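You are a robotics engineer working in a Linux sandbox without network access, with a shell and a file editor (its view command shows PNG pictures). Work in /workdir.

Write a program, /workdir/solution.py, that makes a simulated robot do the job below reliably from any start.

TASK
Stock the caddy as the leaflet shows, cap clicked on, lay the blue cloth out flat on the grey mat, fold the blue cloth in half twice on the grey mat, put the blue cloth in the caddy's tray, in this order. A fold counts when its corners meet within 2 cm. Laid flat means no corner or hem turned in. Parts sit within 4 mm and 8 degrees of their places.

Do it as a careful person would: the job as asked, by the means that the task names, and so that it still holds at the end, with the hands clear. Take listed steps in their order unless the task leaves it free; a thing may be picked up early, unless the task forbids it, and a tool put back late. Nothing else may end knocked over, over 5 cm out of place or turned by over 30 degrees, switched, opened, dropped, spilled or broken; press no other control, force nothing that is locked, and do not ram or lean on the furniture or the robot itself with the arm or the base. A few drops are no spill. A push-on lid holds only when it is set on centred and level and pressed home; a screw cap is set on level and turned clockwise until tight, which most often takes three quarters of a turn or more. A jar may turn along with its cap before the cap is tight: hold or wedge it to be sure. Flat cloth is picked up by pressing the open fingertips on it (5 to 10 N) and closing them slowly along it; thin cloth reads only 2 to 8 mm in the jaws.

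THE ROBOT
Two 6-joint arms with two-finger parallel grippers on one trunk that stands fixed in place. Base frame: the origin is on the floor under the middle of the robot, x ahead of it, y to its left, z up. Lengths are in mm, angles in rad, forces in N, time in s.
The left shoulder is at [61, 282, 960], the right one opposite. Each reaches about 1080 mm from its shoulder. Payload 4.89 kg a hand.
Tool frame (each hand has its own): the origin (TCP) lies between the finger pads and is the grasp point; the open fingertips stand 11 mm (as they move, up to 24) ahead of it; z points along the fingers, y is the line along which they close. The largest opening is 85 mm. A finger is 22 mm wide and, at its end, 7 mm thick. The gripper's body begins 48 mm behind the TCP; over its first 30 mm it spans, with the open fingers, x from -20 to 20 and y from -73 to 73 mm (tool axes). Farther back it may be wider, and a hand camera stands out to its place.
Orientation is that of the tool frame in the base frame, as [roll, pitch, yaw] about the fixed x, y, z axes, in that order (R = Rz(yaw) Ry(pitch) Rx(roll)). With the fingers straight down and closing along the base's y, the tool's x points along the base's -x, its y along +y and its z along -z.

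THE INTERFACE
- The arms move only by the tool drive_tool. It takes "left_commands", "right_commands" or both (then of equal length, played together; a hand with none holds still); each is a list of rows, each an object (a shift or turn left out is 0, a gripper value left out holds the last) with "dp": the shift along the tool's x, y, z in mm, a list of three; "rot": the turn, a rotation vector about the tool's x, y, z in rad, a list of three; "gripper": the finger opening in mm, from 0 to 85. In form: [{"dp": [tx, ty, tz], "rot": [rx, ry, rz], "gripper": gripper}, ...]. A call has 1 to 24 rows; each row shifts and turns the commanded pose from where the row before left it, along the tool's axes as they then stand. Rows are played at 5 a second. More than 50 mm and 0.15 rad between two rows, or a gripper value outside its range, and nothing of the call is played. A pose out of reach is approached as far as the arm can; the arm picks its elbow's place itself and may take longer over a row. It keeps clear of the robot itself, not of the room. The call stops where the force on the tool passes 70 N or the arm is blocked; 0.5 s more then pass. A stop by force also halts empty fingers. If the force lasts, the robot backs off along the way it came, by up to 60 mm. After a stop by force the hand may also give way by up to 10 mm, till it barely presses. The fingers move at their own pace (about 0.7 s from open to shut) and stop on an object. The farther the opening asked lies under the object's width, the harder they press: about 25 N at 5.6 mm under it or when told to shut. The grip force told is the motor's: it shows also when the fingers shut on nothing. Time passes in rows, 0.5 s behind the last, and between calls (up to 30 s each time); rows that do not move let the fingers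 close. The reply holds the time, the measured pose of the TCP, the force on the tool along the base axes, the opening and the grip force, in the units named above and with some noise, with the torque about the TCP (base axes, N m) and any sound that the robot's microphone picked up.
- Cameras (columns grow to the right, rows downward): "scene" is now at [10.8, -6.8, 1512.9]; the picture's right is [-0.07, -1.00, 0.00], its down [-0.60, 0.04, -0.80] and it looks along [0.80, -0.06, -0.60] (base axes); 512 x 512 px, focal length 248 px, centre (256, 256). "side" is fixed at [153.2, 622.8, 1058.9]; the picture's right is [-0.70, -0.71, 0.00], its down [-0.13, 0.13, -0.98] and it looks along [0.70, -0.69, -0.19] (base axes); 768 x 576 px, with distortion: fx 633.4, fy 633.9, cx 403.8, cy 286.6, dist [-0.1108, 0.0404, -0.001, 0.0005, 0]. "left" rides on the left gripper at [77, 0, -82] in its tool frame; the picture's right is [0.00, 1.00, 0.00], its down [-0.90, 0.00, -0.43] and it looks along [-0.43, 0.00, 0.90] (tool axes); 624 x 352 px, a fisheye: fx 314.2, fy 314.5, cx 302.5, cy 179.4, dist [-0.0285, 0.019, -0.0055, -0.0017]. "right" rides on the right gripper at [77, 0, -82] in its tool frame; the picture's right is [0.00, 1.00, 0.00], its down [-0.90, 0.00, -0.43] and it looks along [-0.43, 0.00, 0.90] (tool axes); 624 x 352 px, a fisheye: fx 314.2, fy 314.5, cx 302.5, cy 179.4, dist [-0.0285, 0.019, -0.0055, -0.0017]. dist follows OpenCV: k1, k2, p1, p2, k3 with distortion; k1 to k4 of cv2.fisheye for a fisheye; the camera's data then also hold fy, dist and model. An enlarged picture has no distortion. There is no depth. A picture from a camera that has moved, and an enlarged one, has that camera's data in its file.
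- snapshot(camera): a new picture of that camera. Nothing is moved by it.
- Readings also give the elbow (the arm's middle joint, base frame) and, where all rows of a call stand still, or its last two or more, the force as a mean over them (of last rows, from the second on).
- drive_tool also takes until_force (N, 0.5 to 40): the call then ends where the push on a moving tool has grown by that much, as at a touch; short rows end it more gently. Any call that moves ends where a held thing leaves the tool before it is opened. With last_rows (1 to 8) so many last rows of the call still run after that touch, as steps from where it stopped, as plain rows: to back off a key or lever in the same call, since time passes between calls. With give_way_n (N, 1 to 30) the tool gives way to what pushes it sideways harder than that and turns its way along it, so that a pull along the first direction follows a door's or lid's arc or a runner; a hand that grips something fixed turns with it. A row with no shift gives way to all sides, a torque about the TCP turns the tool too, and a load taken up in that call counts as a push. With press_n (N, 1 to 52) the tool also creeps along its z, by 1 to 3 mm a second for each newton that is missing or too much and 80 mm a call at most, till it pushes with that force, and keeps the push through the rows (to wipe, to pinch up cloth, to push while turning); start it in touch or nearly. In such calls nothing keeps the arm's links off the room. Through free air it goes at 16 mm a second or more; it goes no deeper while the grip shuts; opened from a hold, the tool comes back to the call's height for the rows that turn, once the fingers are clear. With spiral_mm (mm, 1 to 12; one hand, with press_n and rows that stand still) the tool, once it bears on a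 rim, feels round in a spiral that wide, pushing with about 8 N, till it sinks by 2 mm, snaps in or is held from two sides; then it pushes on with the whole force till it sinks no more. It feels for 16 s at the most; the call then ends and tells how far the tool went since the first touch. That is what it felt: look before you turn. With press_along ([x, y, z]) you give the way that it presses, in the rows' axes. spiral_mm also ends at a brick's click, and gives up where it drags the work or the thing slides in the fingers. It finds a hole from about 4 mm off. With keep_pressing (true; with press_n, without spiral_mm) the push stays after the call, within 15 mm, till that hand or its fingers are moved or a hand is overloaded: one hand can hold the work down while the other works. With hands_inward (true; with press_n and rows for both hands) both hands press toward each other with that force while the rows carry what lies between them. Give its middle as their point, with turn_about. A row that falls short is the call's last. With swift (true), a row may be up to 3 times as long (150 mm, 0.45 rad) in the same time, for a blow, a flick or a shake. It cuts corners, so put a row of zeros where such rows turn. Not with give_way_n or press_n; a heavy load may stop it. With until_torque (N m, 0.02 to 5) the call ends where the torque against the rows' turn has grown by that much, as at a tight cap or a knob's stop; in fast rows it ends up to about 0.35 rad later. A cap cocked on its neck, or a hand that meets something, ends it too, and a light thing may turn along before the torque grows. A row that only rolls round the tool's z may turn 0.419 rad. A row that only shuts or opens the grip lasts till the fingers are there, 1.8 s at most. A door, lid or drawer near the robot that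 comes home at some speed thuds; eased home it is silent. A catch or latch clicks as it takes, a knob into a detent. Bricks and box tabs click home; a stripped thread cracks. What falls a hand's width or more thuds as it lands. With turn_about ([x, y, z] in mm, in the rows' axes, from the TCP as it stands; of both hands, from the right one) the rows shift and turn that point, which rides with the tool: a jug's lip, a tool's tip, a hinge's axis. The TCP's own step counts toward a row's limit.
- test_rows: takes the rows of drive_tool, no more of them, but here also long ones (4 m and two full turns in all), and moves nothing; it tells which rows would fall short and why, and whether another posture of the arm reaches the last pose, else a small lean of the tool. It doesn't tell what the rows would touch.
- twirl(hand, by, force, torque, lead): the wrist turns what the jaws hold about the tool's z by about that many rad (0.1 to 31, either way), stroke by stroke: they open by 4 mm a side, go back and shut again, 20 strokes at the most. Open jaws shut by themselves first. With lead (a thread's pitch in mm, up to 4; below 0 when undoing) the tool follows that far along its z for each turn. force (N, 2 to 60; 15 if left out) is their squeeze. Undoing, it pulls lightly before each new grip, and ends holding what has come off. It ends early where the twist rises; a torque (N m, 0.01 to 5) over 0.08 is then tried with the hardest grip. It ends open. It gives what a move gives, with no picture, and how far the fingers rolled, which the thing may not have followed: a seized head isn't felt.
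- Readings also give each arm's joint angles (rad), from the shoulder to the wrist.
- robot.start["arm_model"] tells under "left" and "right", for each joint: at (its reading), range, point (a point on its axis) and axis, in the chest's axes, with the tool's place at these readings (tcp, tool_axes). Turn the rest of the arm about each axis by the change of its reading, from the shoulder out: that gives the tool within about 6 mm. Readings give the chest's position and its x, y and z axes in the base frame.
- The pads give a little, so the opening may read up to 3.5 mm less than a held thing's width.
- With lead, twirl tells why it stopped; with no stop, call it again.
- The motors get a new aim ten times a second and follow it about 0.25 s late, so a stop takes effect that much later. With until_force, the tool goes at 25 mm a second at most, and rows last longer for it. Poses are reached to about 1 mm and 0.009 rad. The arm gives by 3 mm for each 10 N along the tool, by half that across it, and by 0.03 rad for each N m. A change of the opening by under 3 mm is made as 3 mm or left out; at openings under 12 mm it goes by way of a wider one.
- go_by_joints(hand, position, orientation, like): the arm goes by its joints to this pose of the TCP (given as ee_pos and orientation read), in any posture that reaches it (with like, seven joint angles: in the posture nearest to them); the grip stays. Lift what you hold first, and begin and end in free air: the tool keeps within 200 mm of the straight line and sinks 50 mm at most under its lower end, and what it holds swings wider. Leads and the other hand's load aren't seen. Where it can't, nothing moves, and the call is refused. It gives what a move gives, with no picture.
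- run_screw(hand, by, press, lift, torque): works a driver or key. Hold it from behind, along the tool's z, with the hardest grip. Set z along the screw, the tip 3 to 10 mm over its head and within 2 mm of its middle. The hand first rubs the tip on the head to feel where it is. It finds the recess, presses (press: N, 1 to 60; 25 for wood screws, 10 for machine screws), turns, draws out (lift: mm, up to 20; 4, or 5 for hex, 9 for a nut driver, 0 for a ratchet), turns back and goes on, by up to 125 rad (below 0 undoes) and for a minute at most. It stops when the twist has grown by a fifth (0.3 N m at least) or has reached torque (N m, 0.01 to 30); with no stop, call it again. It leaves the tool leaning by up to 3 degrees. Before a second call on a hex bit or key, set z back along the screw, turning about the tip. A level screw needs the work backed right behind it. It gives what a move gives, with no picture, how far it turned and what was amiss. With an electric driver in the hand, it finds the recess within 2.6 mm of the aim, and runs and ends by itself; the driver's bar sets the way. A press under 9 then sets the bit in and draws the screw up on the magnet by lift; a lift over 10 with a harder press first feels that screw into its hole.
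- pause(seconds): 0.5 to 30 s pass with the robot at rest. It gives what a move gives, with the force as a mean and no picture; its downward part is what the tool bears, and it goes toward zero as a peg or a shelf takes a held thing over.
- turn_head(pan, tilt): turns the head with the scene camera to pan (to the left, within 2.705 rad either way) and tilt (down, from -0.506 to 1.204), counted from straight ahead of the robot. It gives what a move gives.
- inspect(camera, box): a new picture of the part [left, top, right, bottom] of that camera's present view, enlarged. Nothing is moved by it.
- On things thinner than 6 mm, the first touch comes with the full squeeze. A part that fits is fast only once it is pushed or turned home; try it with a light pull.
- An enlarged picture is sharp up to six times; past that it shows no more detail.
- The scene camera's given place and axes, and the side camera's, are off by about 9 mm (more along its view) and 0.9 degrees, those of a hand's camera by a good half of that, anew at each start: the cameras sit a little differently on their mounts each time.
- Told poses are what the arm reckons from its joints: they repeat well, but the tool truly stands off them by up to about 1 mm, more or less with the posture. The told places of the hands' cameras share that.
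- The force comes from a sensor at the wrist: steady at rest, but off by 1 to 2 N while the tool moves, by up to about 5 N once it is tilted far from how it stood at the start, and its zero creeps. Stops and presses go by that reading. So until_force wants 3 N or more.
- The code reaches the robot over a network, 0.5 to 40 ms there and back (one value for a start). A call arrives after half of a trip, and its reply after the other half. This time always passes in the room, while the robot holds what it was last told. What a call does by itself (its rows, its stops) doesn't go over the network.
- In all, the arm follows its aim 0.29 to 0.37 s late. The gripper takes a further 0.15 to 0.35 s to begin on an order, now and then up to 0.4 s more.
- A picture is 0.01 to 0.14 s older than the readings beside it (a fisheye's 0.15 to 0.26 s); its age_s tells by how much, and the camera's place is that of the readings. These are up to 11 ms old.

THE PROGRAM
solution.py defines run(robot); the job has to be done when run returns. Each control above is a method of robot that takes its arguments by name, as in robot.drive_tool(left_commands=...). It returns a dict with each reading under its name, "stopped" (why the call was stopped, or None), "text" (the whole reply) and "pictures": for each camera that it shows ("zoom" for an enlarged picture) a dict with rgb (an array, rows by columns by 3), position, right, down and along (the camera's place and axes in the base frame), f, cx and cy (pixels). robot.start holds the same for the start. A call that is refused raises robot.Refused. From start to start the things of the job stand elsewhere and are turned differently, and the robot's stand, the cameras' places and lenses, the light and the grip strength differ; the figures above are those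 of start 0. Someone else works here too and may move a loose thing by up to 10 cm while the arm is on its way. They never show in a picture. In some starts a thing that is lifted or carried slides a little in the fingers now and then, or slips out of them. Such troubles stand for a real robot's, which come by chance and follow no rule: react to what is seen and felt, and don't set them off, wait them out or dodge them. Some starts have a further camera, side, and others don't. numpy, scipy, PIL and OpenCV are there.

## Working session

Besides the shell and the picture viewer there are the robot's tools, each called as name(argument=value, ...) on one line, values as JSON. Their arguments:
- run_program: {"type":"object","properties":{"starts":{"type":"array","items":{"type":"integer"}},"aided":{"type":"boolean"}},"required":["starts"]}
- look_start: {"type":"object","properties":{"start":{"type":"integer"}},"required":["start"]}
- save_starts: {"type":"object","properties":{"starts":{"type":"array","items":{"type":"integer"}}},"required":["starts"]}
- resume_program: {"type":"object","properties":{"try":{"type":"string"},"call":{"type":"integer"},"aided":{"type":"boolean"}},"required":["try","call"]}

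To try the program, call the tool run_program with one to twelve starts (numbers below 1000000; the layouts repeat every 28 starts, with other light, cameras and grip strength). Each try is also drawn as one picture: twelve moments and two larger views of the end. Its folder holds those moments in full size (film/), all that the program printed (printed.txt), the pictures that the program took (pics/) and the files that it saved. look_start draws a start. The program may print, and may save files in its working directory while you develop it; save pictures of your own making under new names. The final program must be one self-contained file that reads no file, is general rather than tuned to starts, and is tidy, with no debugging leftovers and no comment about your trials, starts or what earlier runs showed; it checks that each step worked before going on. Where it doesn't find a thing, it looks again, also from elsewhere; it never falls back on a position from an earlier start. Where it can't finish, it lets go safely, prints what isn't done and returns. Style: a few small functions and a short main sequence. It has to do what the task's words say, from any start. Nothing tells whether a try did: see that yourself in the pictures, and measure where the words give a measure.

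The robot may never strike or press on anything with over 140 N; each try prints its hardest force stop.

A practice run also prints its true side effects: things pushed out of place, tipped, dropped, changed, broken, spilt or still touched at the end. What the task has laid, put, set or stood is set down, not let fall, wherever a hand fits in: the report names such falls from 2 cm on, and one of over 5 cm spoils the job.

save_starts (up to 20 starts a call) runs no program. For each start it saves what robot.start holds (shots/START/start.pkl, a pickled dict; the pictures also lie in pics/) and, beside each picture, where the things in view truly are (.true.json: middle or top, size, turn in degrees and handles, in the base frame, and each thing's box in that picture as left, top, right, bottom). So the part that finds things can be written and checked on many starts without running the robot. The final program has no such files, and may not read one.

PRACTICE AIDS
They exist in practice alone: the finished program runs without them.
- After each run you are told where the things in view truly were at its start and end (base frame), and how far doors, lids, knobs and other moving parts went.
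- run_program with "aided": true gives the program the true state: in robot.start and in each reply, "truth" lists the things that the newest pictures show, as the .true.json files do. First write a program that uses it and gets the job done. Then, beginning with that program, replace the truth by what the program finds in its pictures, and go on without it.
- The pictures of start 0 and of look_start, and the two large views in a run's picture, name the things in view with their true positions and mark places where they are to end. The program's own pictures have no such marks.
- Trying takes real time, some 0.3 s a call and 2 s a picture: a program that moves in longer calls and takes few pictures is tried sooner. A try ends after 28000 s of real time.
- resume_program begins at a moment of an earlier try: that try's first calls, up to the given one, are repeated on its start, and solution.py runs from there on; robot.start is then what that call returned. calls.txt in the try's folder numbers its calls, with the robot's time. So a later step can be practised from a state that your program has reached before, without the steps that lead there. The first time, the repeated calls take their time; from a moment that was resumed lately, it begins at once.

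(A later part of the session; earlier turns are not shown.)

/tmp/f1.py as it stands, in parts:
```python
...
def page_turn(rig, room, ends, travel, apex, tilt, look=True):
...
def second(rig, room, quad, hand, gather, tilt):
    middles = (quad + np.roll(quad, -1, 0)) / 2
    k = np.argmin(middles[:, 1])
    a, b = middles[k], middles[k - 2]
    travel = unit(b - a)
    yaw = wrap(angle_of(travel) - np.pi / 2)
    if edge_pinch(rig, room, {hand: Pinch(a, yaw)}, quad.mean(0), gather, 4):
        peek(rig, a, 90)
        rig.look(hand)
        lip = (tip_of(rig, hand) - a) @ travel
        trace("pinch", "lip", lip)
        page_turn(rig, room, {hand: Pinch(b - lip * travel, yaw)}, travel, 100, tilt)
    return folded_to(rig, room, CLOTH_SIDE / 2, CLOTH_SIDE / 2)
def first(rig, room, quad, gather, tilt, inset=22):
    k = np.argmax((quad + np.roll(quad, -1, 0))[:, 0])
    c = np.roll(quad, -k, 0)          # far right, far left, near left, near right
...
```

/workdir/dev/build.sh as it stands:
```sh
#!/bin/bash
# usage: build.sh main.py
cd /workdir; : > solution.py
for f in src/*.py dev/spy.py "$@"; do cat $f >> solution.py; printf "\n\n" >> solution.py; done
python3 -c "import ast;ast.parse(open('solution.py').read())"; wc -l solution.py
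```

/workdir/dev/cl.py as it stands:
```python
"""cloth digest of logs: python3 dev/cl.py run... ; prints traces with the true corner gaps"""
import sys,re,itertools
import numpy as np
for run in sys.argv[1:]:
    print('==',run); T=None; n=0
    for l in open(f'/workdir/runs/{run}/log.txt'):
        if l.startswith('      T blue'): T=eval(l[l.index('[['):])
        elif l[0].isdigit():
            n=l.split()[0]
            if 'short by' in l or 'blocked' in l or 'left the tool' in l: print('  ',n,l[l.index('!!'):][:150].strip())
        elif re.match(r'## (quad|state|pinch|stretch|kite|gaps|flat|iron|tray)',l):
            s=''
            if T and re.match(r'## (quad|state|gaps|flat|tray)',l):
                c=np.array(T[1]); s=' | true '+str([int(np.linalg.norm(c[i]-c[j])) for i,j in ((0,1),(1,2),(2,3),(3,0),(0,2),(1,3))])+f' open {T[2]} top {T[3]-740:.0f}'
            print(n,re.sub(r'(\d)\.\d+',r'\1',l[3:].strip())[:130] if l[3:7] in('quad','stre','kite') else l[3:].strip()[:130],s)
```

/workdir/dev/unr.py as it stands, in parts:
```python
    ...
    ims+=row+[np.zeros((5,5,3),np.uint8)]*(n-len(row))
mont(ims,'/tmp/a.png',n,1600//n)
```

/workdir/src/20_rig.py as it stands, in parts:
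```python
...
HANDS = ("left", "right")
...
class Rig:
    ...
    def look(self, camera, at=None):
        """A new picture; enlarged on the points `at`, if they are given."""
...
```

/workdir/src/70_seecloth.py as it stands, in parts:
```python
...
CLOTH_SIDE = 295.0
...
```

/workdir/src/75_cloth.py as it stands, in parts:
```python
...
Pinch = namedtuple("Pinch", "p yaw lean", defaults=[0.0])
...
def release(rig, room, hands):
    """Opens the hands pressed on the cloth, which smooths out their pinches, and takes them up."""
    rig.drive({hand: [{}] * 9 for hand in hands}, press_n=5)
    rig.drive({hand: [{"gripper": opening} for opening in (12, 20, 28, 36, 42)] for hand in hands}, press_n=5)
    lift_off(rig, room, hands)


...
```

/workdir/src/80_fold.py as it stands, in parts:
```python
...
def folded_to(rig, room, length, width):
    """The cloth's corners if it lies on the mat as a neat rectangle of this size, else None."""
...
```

View /workdir/runs/033_start5/film.png

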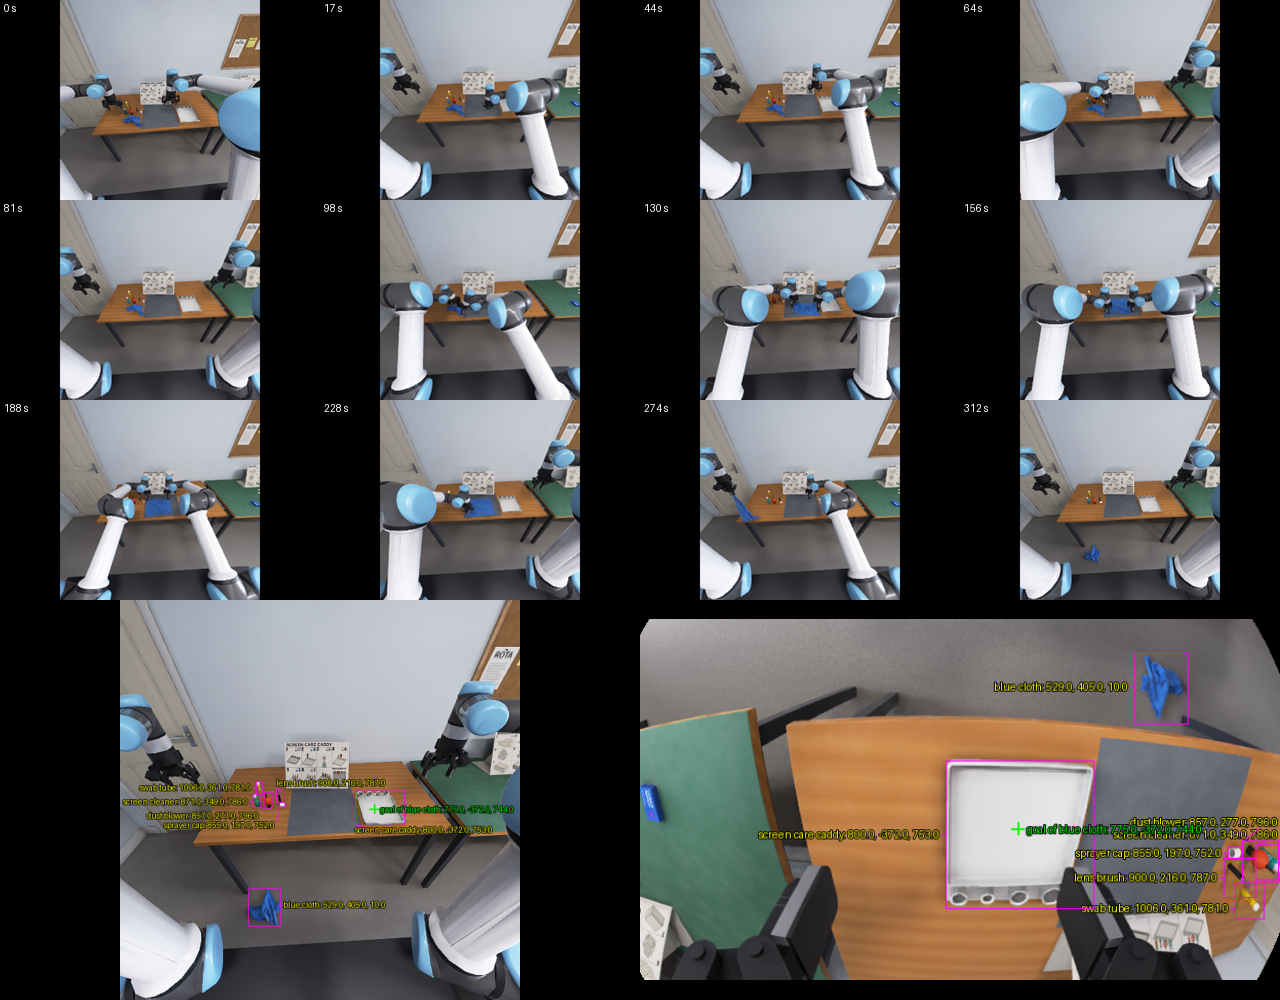

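```bash
cd /workdir; python3 - <<'EOF'
s=open('/tmp/f1.py').read()
s=s.replace('''        page_turn(rig, room, {hand: Pinch(b - lip * travel, yaw)}, travel, 100, tilt)
''','''        page_turn(rig, room, {hand: Pinch(b - lip * travel, yaw)}, travel, 100, tilt)
    else:
        rig.look(hand); release(rig, room, [hand])
''')
s=s.replace('''travel, 100, tilt)
    return folded_to(rig, room, CLOTH_SIDE, CLOTH_SIDE / 2)''','''travel, 100, tilt)
    else:
        release(rig, room, HANDS)
    return folded_to(rig, room, CLOTH_SIDE, CLOTH_SIDE / 2)''')
open('/tmp/f1.py','w').write(s)
EOF
python3 dev/res.py 032_start5 /tmp/f1.py
```

```text
1695 solution.py
```

resume_program(try="032_start5", call=141, aided=true)

```text
start 5: the program ran to its end; ended at 325 s after 24 calls; force stops 0; side effects: none; picture: runs/034_start5/film.png
truly, at the start (base frame, mm): screen cleaner middle [871.0, 349.0, 786.0], turned -117.0 degrees; dust blower middle [857.0, 277.0, 796.0], turned -107.0 degrees; lens brush middle [900.0, 216.0, 787.0], turned -90.0 degrees; swab tube middle [1006.0, 361.0, 781.0], turned -85.0 degrees; sprayer cap middle [865.0, 166.0, 753.0], turned -99.0 degrees; blue cloth middle [756.0, 256.0, 757.0], its own corners [[801.0, 354.0, 741.0], [755.0, 279.0, 741.0], [644.0, 172.0, 741.0], [820.0, 243.0, 741.0]], 21% lying open; grey mat top [825.0, -50.0, 740.0], turned -90.0 degrees; caddy's tray top [775.0, -372.0, 744.0], turned -90.0 degrees; screen care caddy middle [800.0, -372.0, 753.0], turned -90.0 degrees
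truly, at the end (base frame, mm): screen cleaner middle [871.0, 349.0, 786.0], turned -117.0 degrees; dust blower middle [857.0, 277.0, 796.0], turned -107.0 degrees; lens brush middle [900.0, 216.0, 787.0], turned -90.0 degrees; swab tube middle [1006.0, 361.0, 781.0], turned -85.0 degrees; sprayer cap middle [865.0, 166.0, 753.0], turned -99.0 degrees; blue cloth middle [722.0, 43.0, 745.0], its own corners [[653.0, 113.0, 743.0], [655.0, 111.0, 746.0], [648.0, 112.0, 745.0], [655.0, 109.0, 751.0]], 26% lying open; grey mat top [825.0, -50.0, 740.0], turned -90.0 degrees; caddy's tray top [775.0, -372.0, 744.0], turned -90.0 degrees; screen care caddy middle [800.0, -372.0, 753.0], turned -90.0 degrees
```

```bash
cd /workdir; cut -c1-220 runs/034_start5/log.txt | sed -n 5,70p; ls runs/034_start5/pics/*.png; python3 - <<'EOF'
import glob,cv2,numpy as np
fs=sorted(glob.glob('/workdir/runs/034_start5/pics/*.png'))
fs=fs[-8:]
ims=[]
for f in fs:
    im=cv2.imread(f); s=min(480/im.shape[1],360/im.shape[0]); im=cv2.resize(im,None,fx=s,fy=s,interpolation=cv2.INTER_AREA)
    c=np.zeros((360,480,3),np.uint8); c[:im.shape[0],:im.shape[1]]=im; cv2.putText(c,f[-14:],(5,15),0,0.5,(0,255,255),1); ims.append(c)
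while len(ims)%3: ims.append(ims[0]*0)
cv2.imwrite('/tmp/a.png',np.vstack([np.hstack(ims[i:i+3]) for i in range(0,len(ims),3)]))
EOF
```

```text
1 None inspe camera=scene box=[187, 236, 335, 332]
2 292.0 drive left=21 l[729.8, -182.0, 831.1] F[-0.3, 0.0, -0.1] w70.0 g0.1
      T leaflet [[1108.0, -27.0, 873.0], 0]
3 293.2 drive left=3 l[730.9, -181.9, 833.3] F[-0.1, 0.6, -0.4] w70.0 g0.0
4 None inspe camera=left box=[201, 60, 406, 227]
5 294.7 drive left=4 l[730.0, -183.2, 807.7] F[0.0, 0.5, 0.1] w42.0 g0.1
6 295.9 drive left=3 l[729.9, -181.9, 806.8] F[-0.2, 0.1, -0.1] w42.0 g0.1
7 297.3 drive left=4 l[729.8, -183.2, 768.5] F[-0.2, 0.4, 0.8] w42.0 g0.1
8 299.9 drive left=10 press_n=4 l[730.8, -183.3, 764.9] F[-0.7, 0.7, 4.0] w42.0 g0.8
9 303.5 drive left=14 press_n=4 l[730.6, -165.4, 766.6] F[0.1, -1.5, 4.4] w4.1 g9.3
      T blue cloth [[725.0, -43.0, 743.0], [[653.0, 103.0, 742.0], [656.0, 100.0, 748.0], [669.0, -191.0, 755.0], [673.0, -191.0, 744.0]], 0.48, 768.0]
10 310.3 drive left=7 press_n=2 l[730.3, -165.4, 766.8] F[0.8, -0.1, 2.1] w4.1 g8.9
      T blue cloth [[725.0, -43.0, 743.0], [[653.0, 103.0, 742.0], [656.0, 100.0, 748.0], [668.0, -191.0, 755.0], [673.0, -191.0, 743.0]], 0.48, 768.0]
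## pinch {'left': (4.1, 8.9)}
11 None inspe camera=scene box=[269, 263, 329, 323]
12 None snaps camera=left
## pinch lip 24.307
13 313.5 drive left=13 l[727.7, -34.4, 867.4] F[1.6, 0.1, 1.2] w3.6 g9.0
      T blue cloth [[724.0, -9.0, 769.0], [[653.0, 103.0, 742.0], [656.0, 100.0, 748.0], [655.0, -40.0, 856.0], [663.0, -50.0, 852.0]], 0.3, 857.0]
14 None inspe camera=scene box=[211, 247, 302, 309]
15 317.6 drive left=17 l[723.1, 95.1, 770.0] F[2.9, 0.5, 2.4] w4.1 g8.5
      T blue cloth [[722.0, 34.0, 746.0], [[654.0, 105.0, 743.0], [656.0, 102.0, 751.0], [653.0, 83.0, 773.0], [661.0, 80.0, 773.0]], 0.26, 783.0]
16 None inspe camera=scene box=[192, 254, 280, 317]
## pinch down {'left': (array([723.63,  83.51, 748.99]), 4.1)}
17 318.8 drive left=2 l[722.7, 95.2, 770.3] F[2.3, 0.7, 3.8] w15.5 g0.1
      T blue cloth [[722.0, 36.0, 745.0], [[654.0, 107.0, 743.0], [656.0, 104.0, 752.0], [649.0, 99.0, 762.0], [658.0, 94.0, 767.0]], 0.25, 779.0]
18 321.4 drive left=10 l[721.4, 140.3, 819.3] F[3.5, 0.4, 1.5] w16.0 g0.1
      T blue cloth [[722.0, 43.0, 745.0], [[653.0, 113.0, 743.0], [655.0, 111.0, 746.0], [648.0, 112.0, 745.0], [655.0, 109.0, 751.0]], 0.26, 761.0]
19 322.4 drive left=2 l[720.7, 140.1, 899.1] F[2.1, 0.8, 1.5] w16.0 g0.0
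20 325.0 drive left=10 l[599.2, 480.2, 1100.5] F[0.1, -0.5, 0.6] w16.0 g0.0
21 None inspe camera=scene box=[186, 240, 338, 340]
## gaps 1.041 [149.88 149.27 150.25 155.54] [3.68 3.27 8.14 5.04]
runs/034_start5/pics/176_zoom.png
runs/034_start5/pics/177_scene.png
runs/034_start5/pics/178_left.png
runs/034_start5/pics/179_right.png
runs/034_start5/pics/180_zoom.png
runs/034_start5/pics/183_zoom.png
runs/034_start5/pics/191_zoom.png
runs/034_start5/pics/192_left.png
runs/034_start5/pics/194_zoom.png
runs/034_start5/pics/196_zoom.png
runs/034_start5/pics/202_zoom.png
```

View /tmp/a.png

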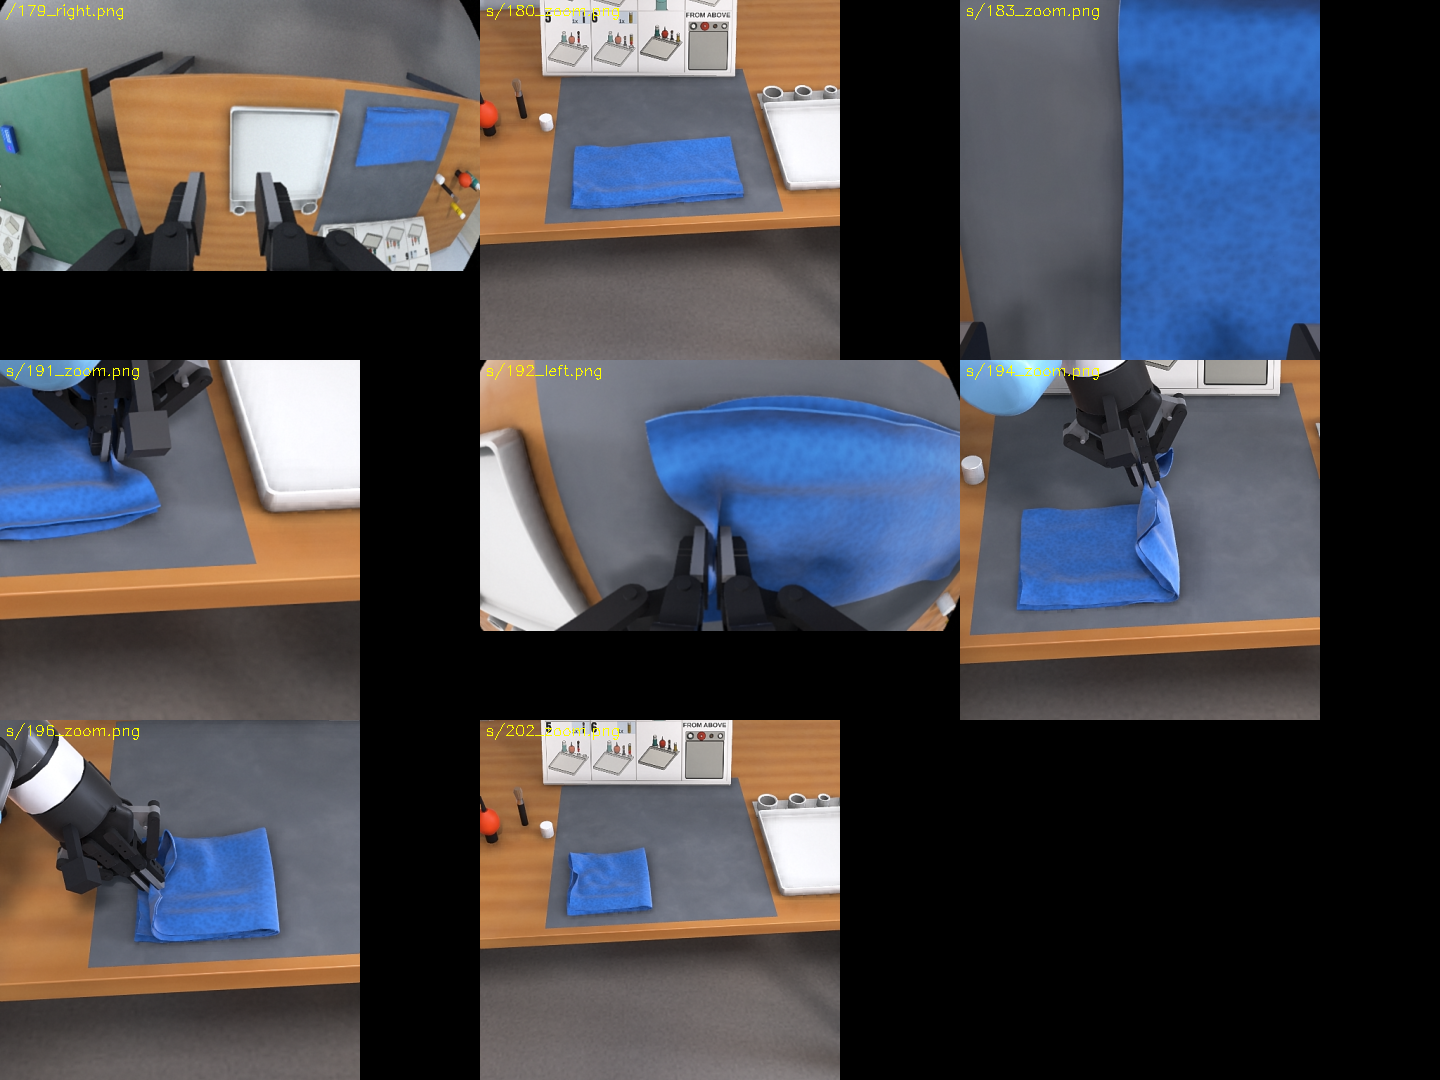

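```bash
cd /workdir; cat dev/unr.py; python3 dev/cl.py $(ls runs | grep 032_) | grep -v stretch | cut -c1-170 | grep -v "^[0-9]* flat" | head -150; tail -15 runs/034_start5/calls.txt | cut -c1-300
```

```text
import sys
exec(open('/workdir/dev/folds.py').read().split("if __name__")[0])
n=int(sys.argv[1]); ims=[]
for r in sys.argv[2:]:
    row=shown(r,('state',),180,slice(1,1+n))
    ims+=row+[np.zeros((5,5,3),np.uint8)]*(n-len(row))
mont(ims,'/tmp/a.png',n,1600//n)
== 032_start1
45 state 0.228 [150.6  124.1  104.8  249.87] [24.   31.39  8.84 15.89] 
55 pinch {'left': (2.4, 24.8), 'right': (7.5, 4.6)} 
57 pinch {'right': (0.0, 4.0)} 
63 pinch {'right': (8.1, 3.6)} 
65 pinch {'right': (0.0, 3.3)} 
65 pinch give up ['left'] 
76 state 0.388 [ 80.09 289.37 199.72 311.8 ] [12.19 30.35 20.14 55.28]  | true [63, 222, 102, 241, 188, 250] open 0.37 top 40
86 pinch {'left': (3.6, 21.5), 'right': (6.9, 21.0)} 
88 pinch {'right': (3.6, 24.8)} 
98 state 0.348 [150.03 160.84 334.5  166.04] [20.87 23.78 33.15 42.16]  | true [90, 110, 41, 159, 161, 129] open 0.32 top 59
108 pinch {'left': (2.1, 24.7), 'right': (2.1, 25.2)} 
118 state 0.530 [227.73 302.68 141.19 243.17] [21.48 45.21 18.4  19.18]  | true [60, 252, 122, 245, 272, 253] open 0.51 top 35
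128 pinch {'left': (2.4, 25.0), 'right': (2.7, 9.7)} 
138 state 0.548 [179.58 258.32 181.53 276.56] [22.5  16.81 20.34 19.97]  | true [279, 81, 199, 190, 322, 208] open 0.51 top 36
148 pinch {'left': (2.4, 25.1), 'right': (2.4, 23.1)} 
158 state 0.668 [257.86 286.72 299.85 194.78] [22.07 28.16 17.91 40.21]  | true [107, 224, 228, 238, 319, 145] open 0.63 top 38
168 pinch {'left': (2.7, 25.1), 'right': (7.2, 3.6)} 
170 pinch {'right': (2.7, 4.1)} 
180 state 0.440 [155.13 280.14 127.94 308.26] [32.86 16.64 17.25 44.15]  | true [195, 164, 225, 108, 329, 123] open 0.44 top 29
190 pinch {'left': (2.4, 12.5), 'right': (2.1, 24.7)} 
== 032_start10
45 state 0.228 [150.97 122.66 104.87 249.93] [23.57 30.95  8.7  16.84] 
55 pinch {'left': (2.4, 21.0), 'right': (5.6, 2.5)} 
57 pinch {'right': (2.4, 28.2)} 
67 state 0.557 [261.14 234.63 294.65 135.96] [14.88 13.93 27.62 14.85]  | true [134, 258, 208, 209, 338, 226] open 0.53 top 39
77 pinch {'left': (2.4, 28.0), 'right': (2.4, 28.0)} 
89 state 0.929 [280.78 296.55 272.98 288.15] [4.5  3.67 4.8  9.12]  | true [281, 284, 274, 294, 408, 393] open 0.91 top 14
99 pinch {'left': (2.4, 27.9), 'right': (2.4, 27.9)} 
111 state 0.958 [292.62 283.53 299.91 280.83] [4.99 6.09 3.78 2.97]  | true [280, 290, 279, 296, 407, 402] open 0.93 top 15
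121 pinch {'left': (2.4, 27.6), 'right': (2.4, 28.2)} 
131 gaps 1.088 [300.86 147.22 297.68 169.64] [5.77 4.78 8.38 3.38]  | true [25, 290, 10, 297, 287, 300] open 0.52 top 13
== 032_start12
46 state 0.228 [150.51 123.45 105.09 250.16] [23.39 31.96  9.55 17.19] 
56 pinch {'left': (7.2, 2.3), 'right': (6.8, 3.3)} 
58 pinch {'left': (2.3, 20.2), 'right': (2.3, 13.0)} 
68 state 0.583 [204.5  270.46 168.77 285.46] [23.99 16.5  21.89  8.9 ]  | true [120, 282, 193, 201, 336, 225] open 0.54 top 41
78 pinch {'left': (2.3, 9.4), 'right': (2.3, 16.3)} 
88 state 0.680 [298.71 292.35 137.31 297.27] [14.14 48.68 37.19 11.91]  | true [108, 280, 241, 253, 333, 289] open 0.67 top 32
98 pinch {'left': (2.9, 19.4), 'right': (2.3, 19.9)} 
110 state 0.925 [285.47 293.37 275.98 287.26] [ 5.29 27.76  5.77  8.95]  | true [280, 281, 248, 257, 406, 344] open 0.91 top 15
110 iron right [ 922.66 -170.49] False 
121 iron left [656.06 121.88] False 
135 state 0.971 [287.06 292.72 294.3  293.64] [ 3.52 27.07  5.16  3.79]  | true [290, 292, 255, 256, 409, 360] open 0.96 top 11
145 pinch {'left': (2.3, 19.0), 'right': (0.0, 15.3)} 
151 pinch {'right': (2.3, 4.9)} 
163 state 0.938 [294.71 262.73 296.34 291.56] [4.62 1.92 4.34 6.37]  | true [288, 293, 221, 279, 409, 351] open 0.89 top 23
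173 pinch {'left': (2.3, 19.4), 'right': (2.3, 19.0)} 
185 state 0.956 [297.73 277.71 294.44 288.05] [ 3.53  2.83 23.01  3.73]  | true [281, 296, 246, 259, 409, 352] open 0.96 top 11
185 iron right [ 934.23 -171.74] False 
== 032_start13
45 state 0.230 [150.09 124.51 106.56 250.69] [24.01 31.76  8.21 16.59] 
55 pinch {'left': (6.4, 5.3), 'right': (7.0, 4.9)} 
57 pinch {'left': (8.0, 2.7), 'right': (7.0, 3.2)} 
59 pinch {'left': (2.6, 22.2), 'right': (0.0, 11.0)} 
65 pinch {'right': (1.6, 25.5)} 
75 state 0.533 [208.25 281.45 133.79 272.76] [ 8.8   7.3  13.08 14.36]  | true [69, 280, 199, 201, 312, 216] open 0.48 top 40
85 pinch {'left': (0.0, 20.1), 'right': (2.6, 25.9)} 
91 pinch {'left': (2.6, 26.5)} 
103 state 0.380 [175.29 180.18 129.17 312.69] [18.27 34.9  28.52 19.82]  | true [136, 208, 239, 222, 328, 113] open 0.39 top 31
113 pinch {'left': (2.6, 25.4), 'right': (6.1, 2.9)} 
115 pinch {'right': (3.2, 21.8)} 
125 state 0.568 [249.44 154.56 312.59 222.72] [15.52 18.84 27.26 39.5 ]  | true [179, 265, 185, 207, 365, 204] open 0.55 top 26
135 pinch {'left': (2.6, 25.5), 'right': (6.1, 2.7)} 
137 pinch {'right': (3.8, 25.9)} 
149 state 0.835 [239.82 260.96 295.47 291.61] [36.01 29.43  4.83  8.47]  | true [292, 276, 233, 260, 399, 347] open 0.83 top 25
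159 pinch {'left': (1.9, 26.3), 'right': (1.9, 25.5)} 
171 state 0.846 [290.5  217.19 307.12 281.2 ] [4.05 4.43 8.55 5.11]  | true [261, 287, 217, 227, 395, 293] open 0.8 top 22
181 pinch {'left': (2.6, 25.4), 'right': (5.8, 2.7)} 
183 pinch {'right': (2.6, 21.2)} 
195 state 0.955 [296.51 285.88 290.04 281.76] [1.81 7.76 5.25 3.77]  | true [277, 290, 279, 288, 404, 397] open 0.93 top 10
195 iron right [ 649.29 -171.49] False 
== 032_start15
46 state 0.229 [151.14 123.83 106.3  250.96] [23.73 29.29  9.33 15.2 ] 
56 pinch {'left': (2.8, 27.2), 'right': (5.6, 4.8)} 
58 pinch {'right': (2.4, 21.2)} 
68 state 0.613 [295.35 237.37 273.43 150.75] [10.09 11.8  28.99 15.11]  | true [110, 288, 211, 207, 336, 238] open 0.58 top 38
78 pinch {'left': (2.0, 27.5), 'right': (2.4, 27.9)} 
90 state 0.861 [242.4  294.38 264.9  293.06] [ 6.12 11.56  1.59 23.3 ]  | true [287, 277, 222, 282, 383, 370] open 0.86 top 20
100 pinch {'left': (2.4, 27.7), 'right': (2.4, 27.7)} 
112 state 0.955 [295.23 276.69 297.58 285.48] [8.34 2.24 3.78 4.38]  | true [284, 292, 257, 283, 410, 379] open 0.94 top 15
112 iron left [641.33 108.41] False 
125 state 0.979 [296.35 282.77 296.47 291.07] [3.22 1.99 6.56 4.6 ]  | true [293, 296, 261, 282, 413, 387] open 0.94 top 16
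135 pinch {'left': (1.6, 27.9), 'right': (2.4, 28.1)} 
145 gaps 1.018 [301.41 149.25 295.09 147.19] [ 5.38  5.94  4.2  10.04]  | true [5, 296, 27, 282, 299, 279] open 0.5 top 13
161 pinch {'left': (2.4, 28.0), 'right': (9.6, 27.9)} 
173 gaps 1.623 [165.81 165.07 208.83 251.81] [12.98 10.82 10.7  52.35]  | true [82, 78, 171, 113, 149, 152] open 0.38 top 31
== 032_start16
45 state 0.233 [149.06 127.84 106.68 248.71] [24.47 31.62  8.89 15.41] 
55 pinch {'left': (2.9, 42.7), 'right': (1.9, 42.0)} 
65 state 0.632 [213.65 272.46 203.46 286.91] [14.94 16.57 41.15 11.05]  | true [143, 288, 180, 209, 357, 214] open 0.59 top 35
75 pinch {'left': (1.9, 41.7), 'right': (1.9, 42.6)} 
87 state 0.867 [295.46 234.12 293.18 281.84] [12.22 22.01  4.25  3.26]  | true [288, 273, 247, 292, 387, 389] open 0.88 top 25
97 pinch {'left': (1.9, 42.8), 'right': (1.9, 43.3)} 
109 state 0.972 [295.37 280.9  298.16 290.57] [10.22  6.74  2.46  3.47]  | true [285, 289, 283, 298, 409, 407] open 0.97 top 14
109 iron left [638.04 116.12] False 
122 state 0.989 [297.51 285.51 297.72 294.29] [5.05 8.05 2.9  2.85]  | true [293, 293, 287, 295, 412, 413] open 0.99 top 13
132 pinch {'left': (1.9, 42.5), 'right': (1.9, 43.2)} 
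144 state 0.908 [297.37 286.45 299.82 242.24] [18.84  8.39  4.17  3.07]  | true [260, 283, 289, 297, 406, 391] open 0.91 top 21
154 pinch {'left': (1.9, 42.8), 'right': (1.9, 42.9)} 
166 state 0.984 [296.78 287.84 298.51 290.53] [5.56 7.02 2.99 3.93]  | true [288, 293, 286, 297, 412, 410] open 0.97 top 11
166 iron right [ 638.71 -174.92] False 
== 032_start17
46 state 0.230 [150.95 124.02 106.16 250.56] [24.65 31.57  8.58 16.06] 
56 pinch {'left': (6.8, 3.0), 'right': (6.8, 4.3)} 
58 pinch {'left': (8.8, 5.1), 'right': (2.0, 33.1)} 
60 pinch {'left': (5.5, 22.2)} 
70 state 0.626 [281.45 237.49 282.61 167.47] [10.29 10.44 31.61 31.02]  | true [110, 287, 237, 271, 349, 294] open 0.6 top 35
80 pinch {'left': (2.0, 31.1), 'right': (2.0, 32.1)} 
92 state 0.865 [296.14 232.83 291.97 284.29] [15.12  6.72  4.5   3.9 ]  | true [291, 287, 223, 290, 378, 392] open 0.87 top 22
102 pinch {'left': (2.4, 32.7), 'right': (2.4, 32.9)} 
114 state 0.975 [295.48 289.82 297.39 283.55] [4.28 2.34 3.73 3.1 ]  | true [284, 293, 289, 295, 415, 405] open 0.98 top 12
124 pinch {'left': (2.0, 31.1), 'right': (2.4, 32.3)} 
134 gaps 1.087 [305.41 148.55 296.67 168.24] [10.62  4.3   6.32  4.21]  | true [24, 291, 10, 296, 287, 300] open 0.52 top 13
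150 pinch {'left': (2.0, 32.7), 'right': (2.4, 33.3)} 
162 gaps 1.356 [184.08 160.13 183.39 162.83] [6.01 6.3  8.83 3.79]  | true [25, 89, 20, 87, 83, 87] open 0.31 top 29
== 032_start21
46 state 0.227 [149.71 123.06 104.64 249.34] [24.38 31.71  9.61 16.46] 
56 pinch {'left': (5.5, 8.1), 'right': (4.3, 7.6)} 
66 state 0.632 [290.7  217.59 262.01 185.61] [14.02  8.43 25.05 17.15]  | true [152, 290, 190, 205, 351, 234] open 0.59 top 37
76 pinch {'left': (1.9, 34.7), 'right': (3.1, 35.0)} 
88 state 0.811 [247.51 276.93 252.76 295.11] [12.8  20.56  1.93  7.79]  | true [255, 257, 199, 283, 378, 323] open 0.81 top 20
98 pinch {'left': (2.4, 35.1), 'right': (1.9, 34.6)} 
110 state 0.907 [296.4  252.06 298.08 294.84] [13.56 14.21 16.86 10.81]  | true [285, 287, 192, 264, 406, 307] open 0.89 top 15
120 pinch {'left': (1.9, 34.3), 'right': (1.9, 34.9)} 
132 state 0.838 [295.49 248.08 295.66 247.48] [7.51 3.39 6.66 4.59]  | true [252, 252, 222, 281, 373, 338] open 0.84 top 14
142 pinch {'left': (1.9, 34.9), 'right': (1.9, 35.0)} 
154 state 0.968 [297.27 290.26 295.58 285.1 ] [17.63 13.38  6.74  2.83]  | true [283, 284, 278, 285, 402, 397] open 0.94 top 18
154 iron left [638.06 102.43] False 
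163 iron right [ 655.75 -194.31] False 
177 state 0.984 [296.3  292.76 295.37 289.49] [7.93 6.32 7.11 4.15]  | true [289, 291, 288, 286, 415, 401] open 0.96 top 14
187 pinch {'left': (3.1, 5.4), 'right': (2.9, 3.9)} 
== 032_start23
45 state 0.227 [151.25 123.29 105.43 250.52] [24.38 31.75  9.02 15.94] 
55 pinch {'left': (2.3, 45.1), 'right': (6.1, 7.1)} 
57 pinch {'right': (1.9, 44.6)} 
67 state 0.605 [287.65 220.96 277.17 161.1 ] [ 9.42 24.15 15.93 15.75]  | true [121, 284, 180, 202, 336, 219] open 0.56 top 38
77 pinch {'left': (1.9, 45.0), 'right': (1.9, 44.5)} 
87 state 0.646 [254.94 308.01 147.84 282.11] [ 7.4  38.67 21.88 14.02]  | true [125, 281, 238, 289, 343, 322] open 0.64 top 30
97 pinch {'left': (2.3, 44.3), 'right': (1.9, 44.3)} 
109 state 0.890 [264.43 285.84 266.01 297.39] [ 4.89  8.65 10.43  9.15]  | true [235, 294, 248, 277, 383, 364] open 0.86 top 18
119 pinch {'left': (2.3, 44.6), 'right': (1.9, 44.9)} 
131 state 0.883 [249.48 290.96 270.69 297.12] [ 6.16 14.3   8.39  5.34]  | true [250, 293, 229, 285, 379, 370] open 0.86 top 17
141 pinch {'left': (1.9, 44.6), 'right': (2.3, 44.8)} 
153 state 0.856 [252.98 294.4  251.5  298.73] [6.69 2.58 5.1  3.32]  | true [215, 295, 230, 292, 365, 371] open 0.83 top 20
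163 pinch {'left': (1.9, 45.5), 'right': (1.9, 45.1)} 
175 state 0.883 [297.69 255.17 293.02 264.33] [4.03 3.68 5.51 8.62]  | true [241, 296, 237, 293, 385, 373] open 0.87 top 15
185 pinch {'left': (1.9, 43.8), 'right': (2.3, 45.0)} 
== 032_start24
45 state 0.229 [150.4  123.6  106.12 249.79] [25.5  31.48  9.9  15.82] 
151 297.3 s drive_tool
152 299.9 s drive_tool
153 303.5 s drive_tool
154 310.3 s drive_tool
155 310.3 s inspect
156 310.3 s snapshot
157 313.5 s drive_tool
158 313.5 s inspect
159 317.6 s drive_tool
160 317.6 s inspect
161 318.8 s drive_tool
162 321.4 s drive_tool
163 322.4 s drive_tool
164 325.0 s drive_tool
165 325.0 s inspect
```

```bash
cd /workdir; python3 dev/unr.py 4 032_start10 032_start15 032_start16 032_start17
```

```text
(no output)
```

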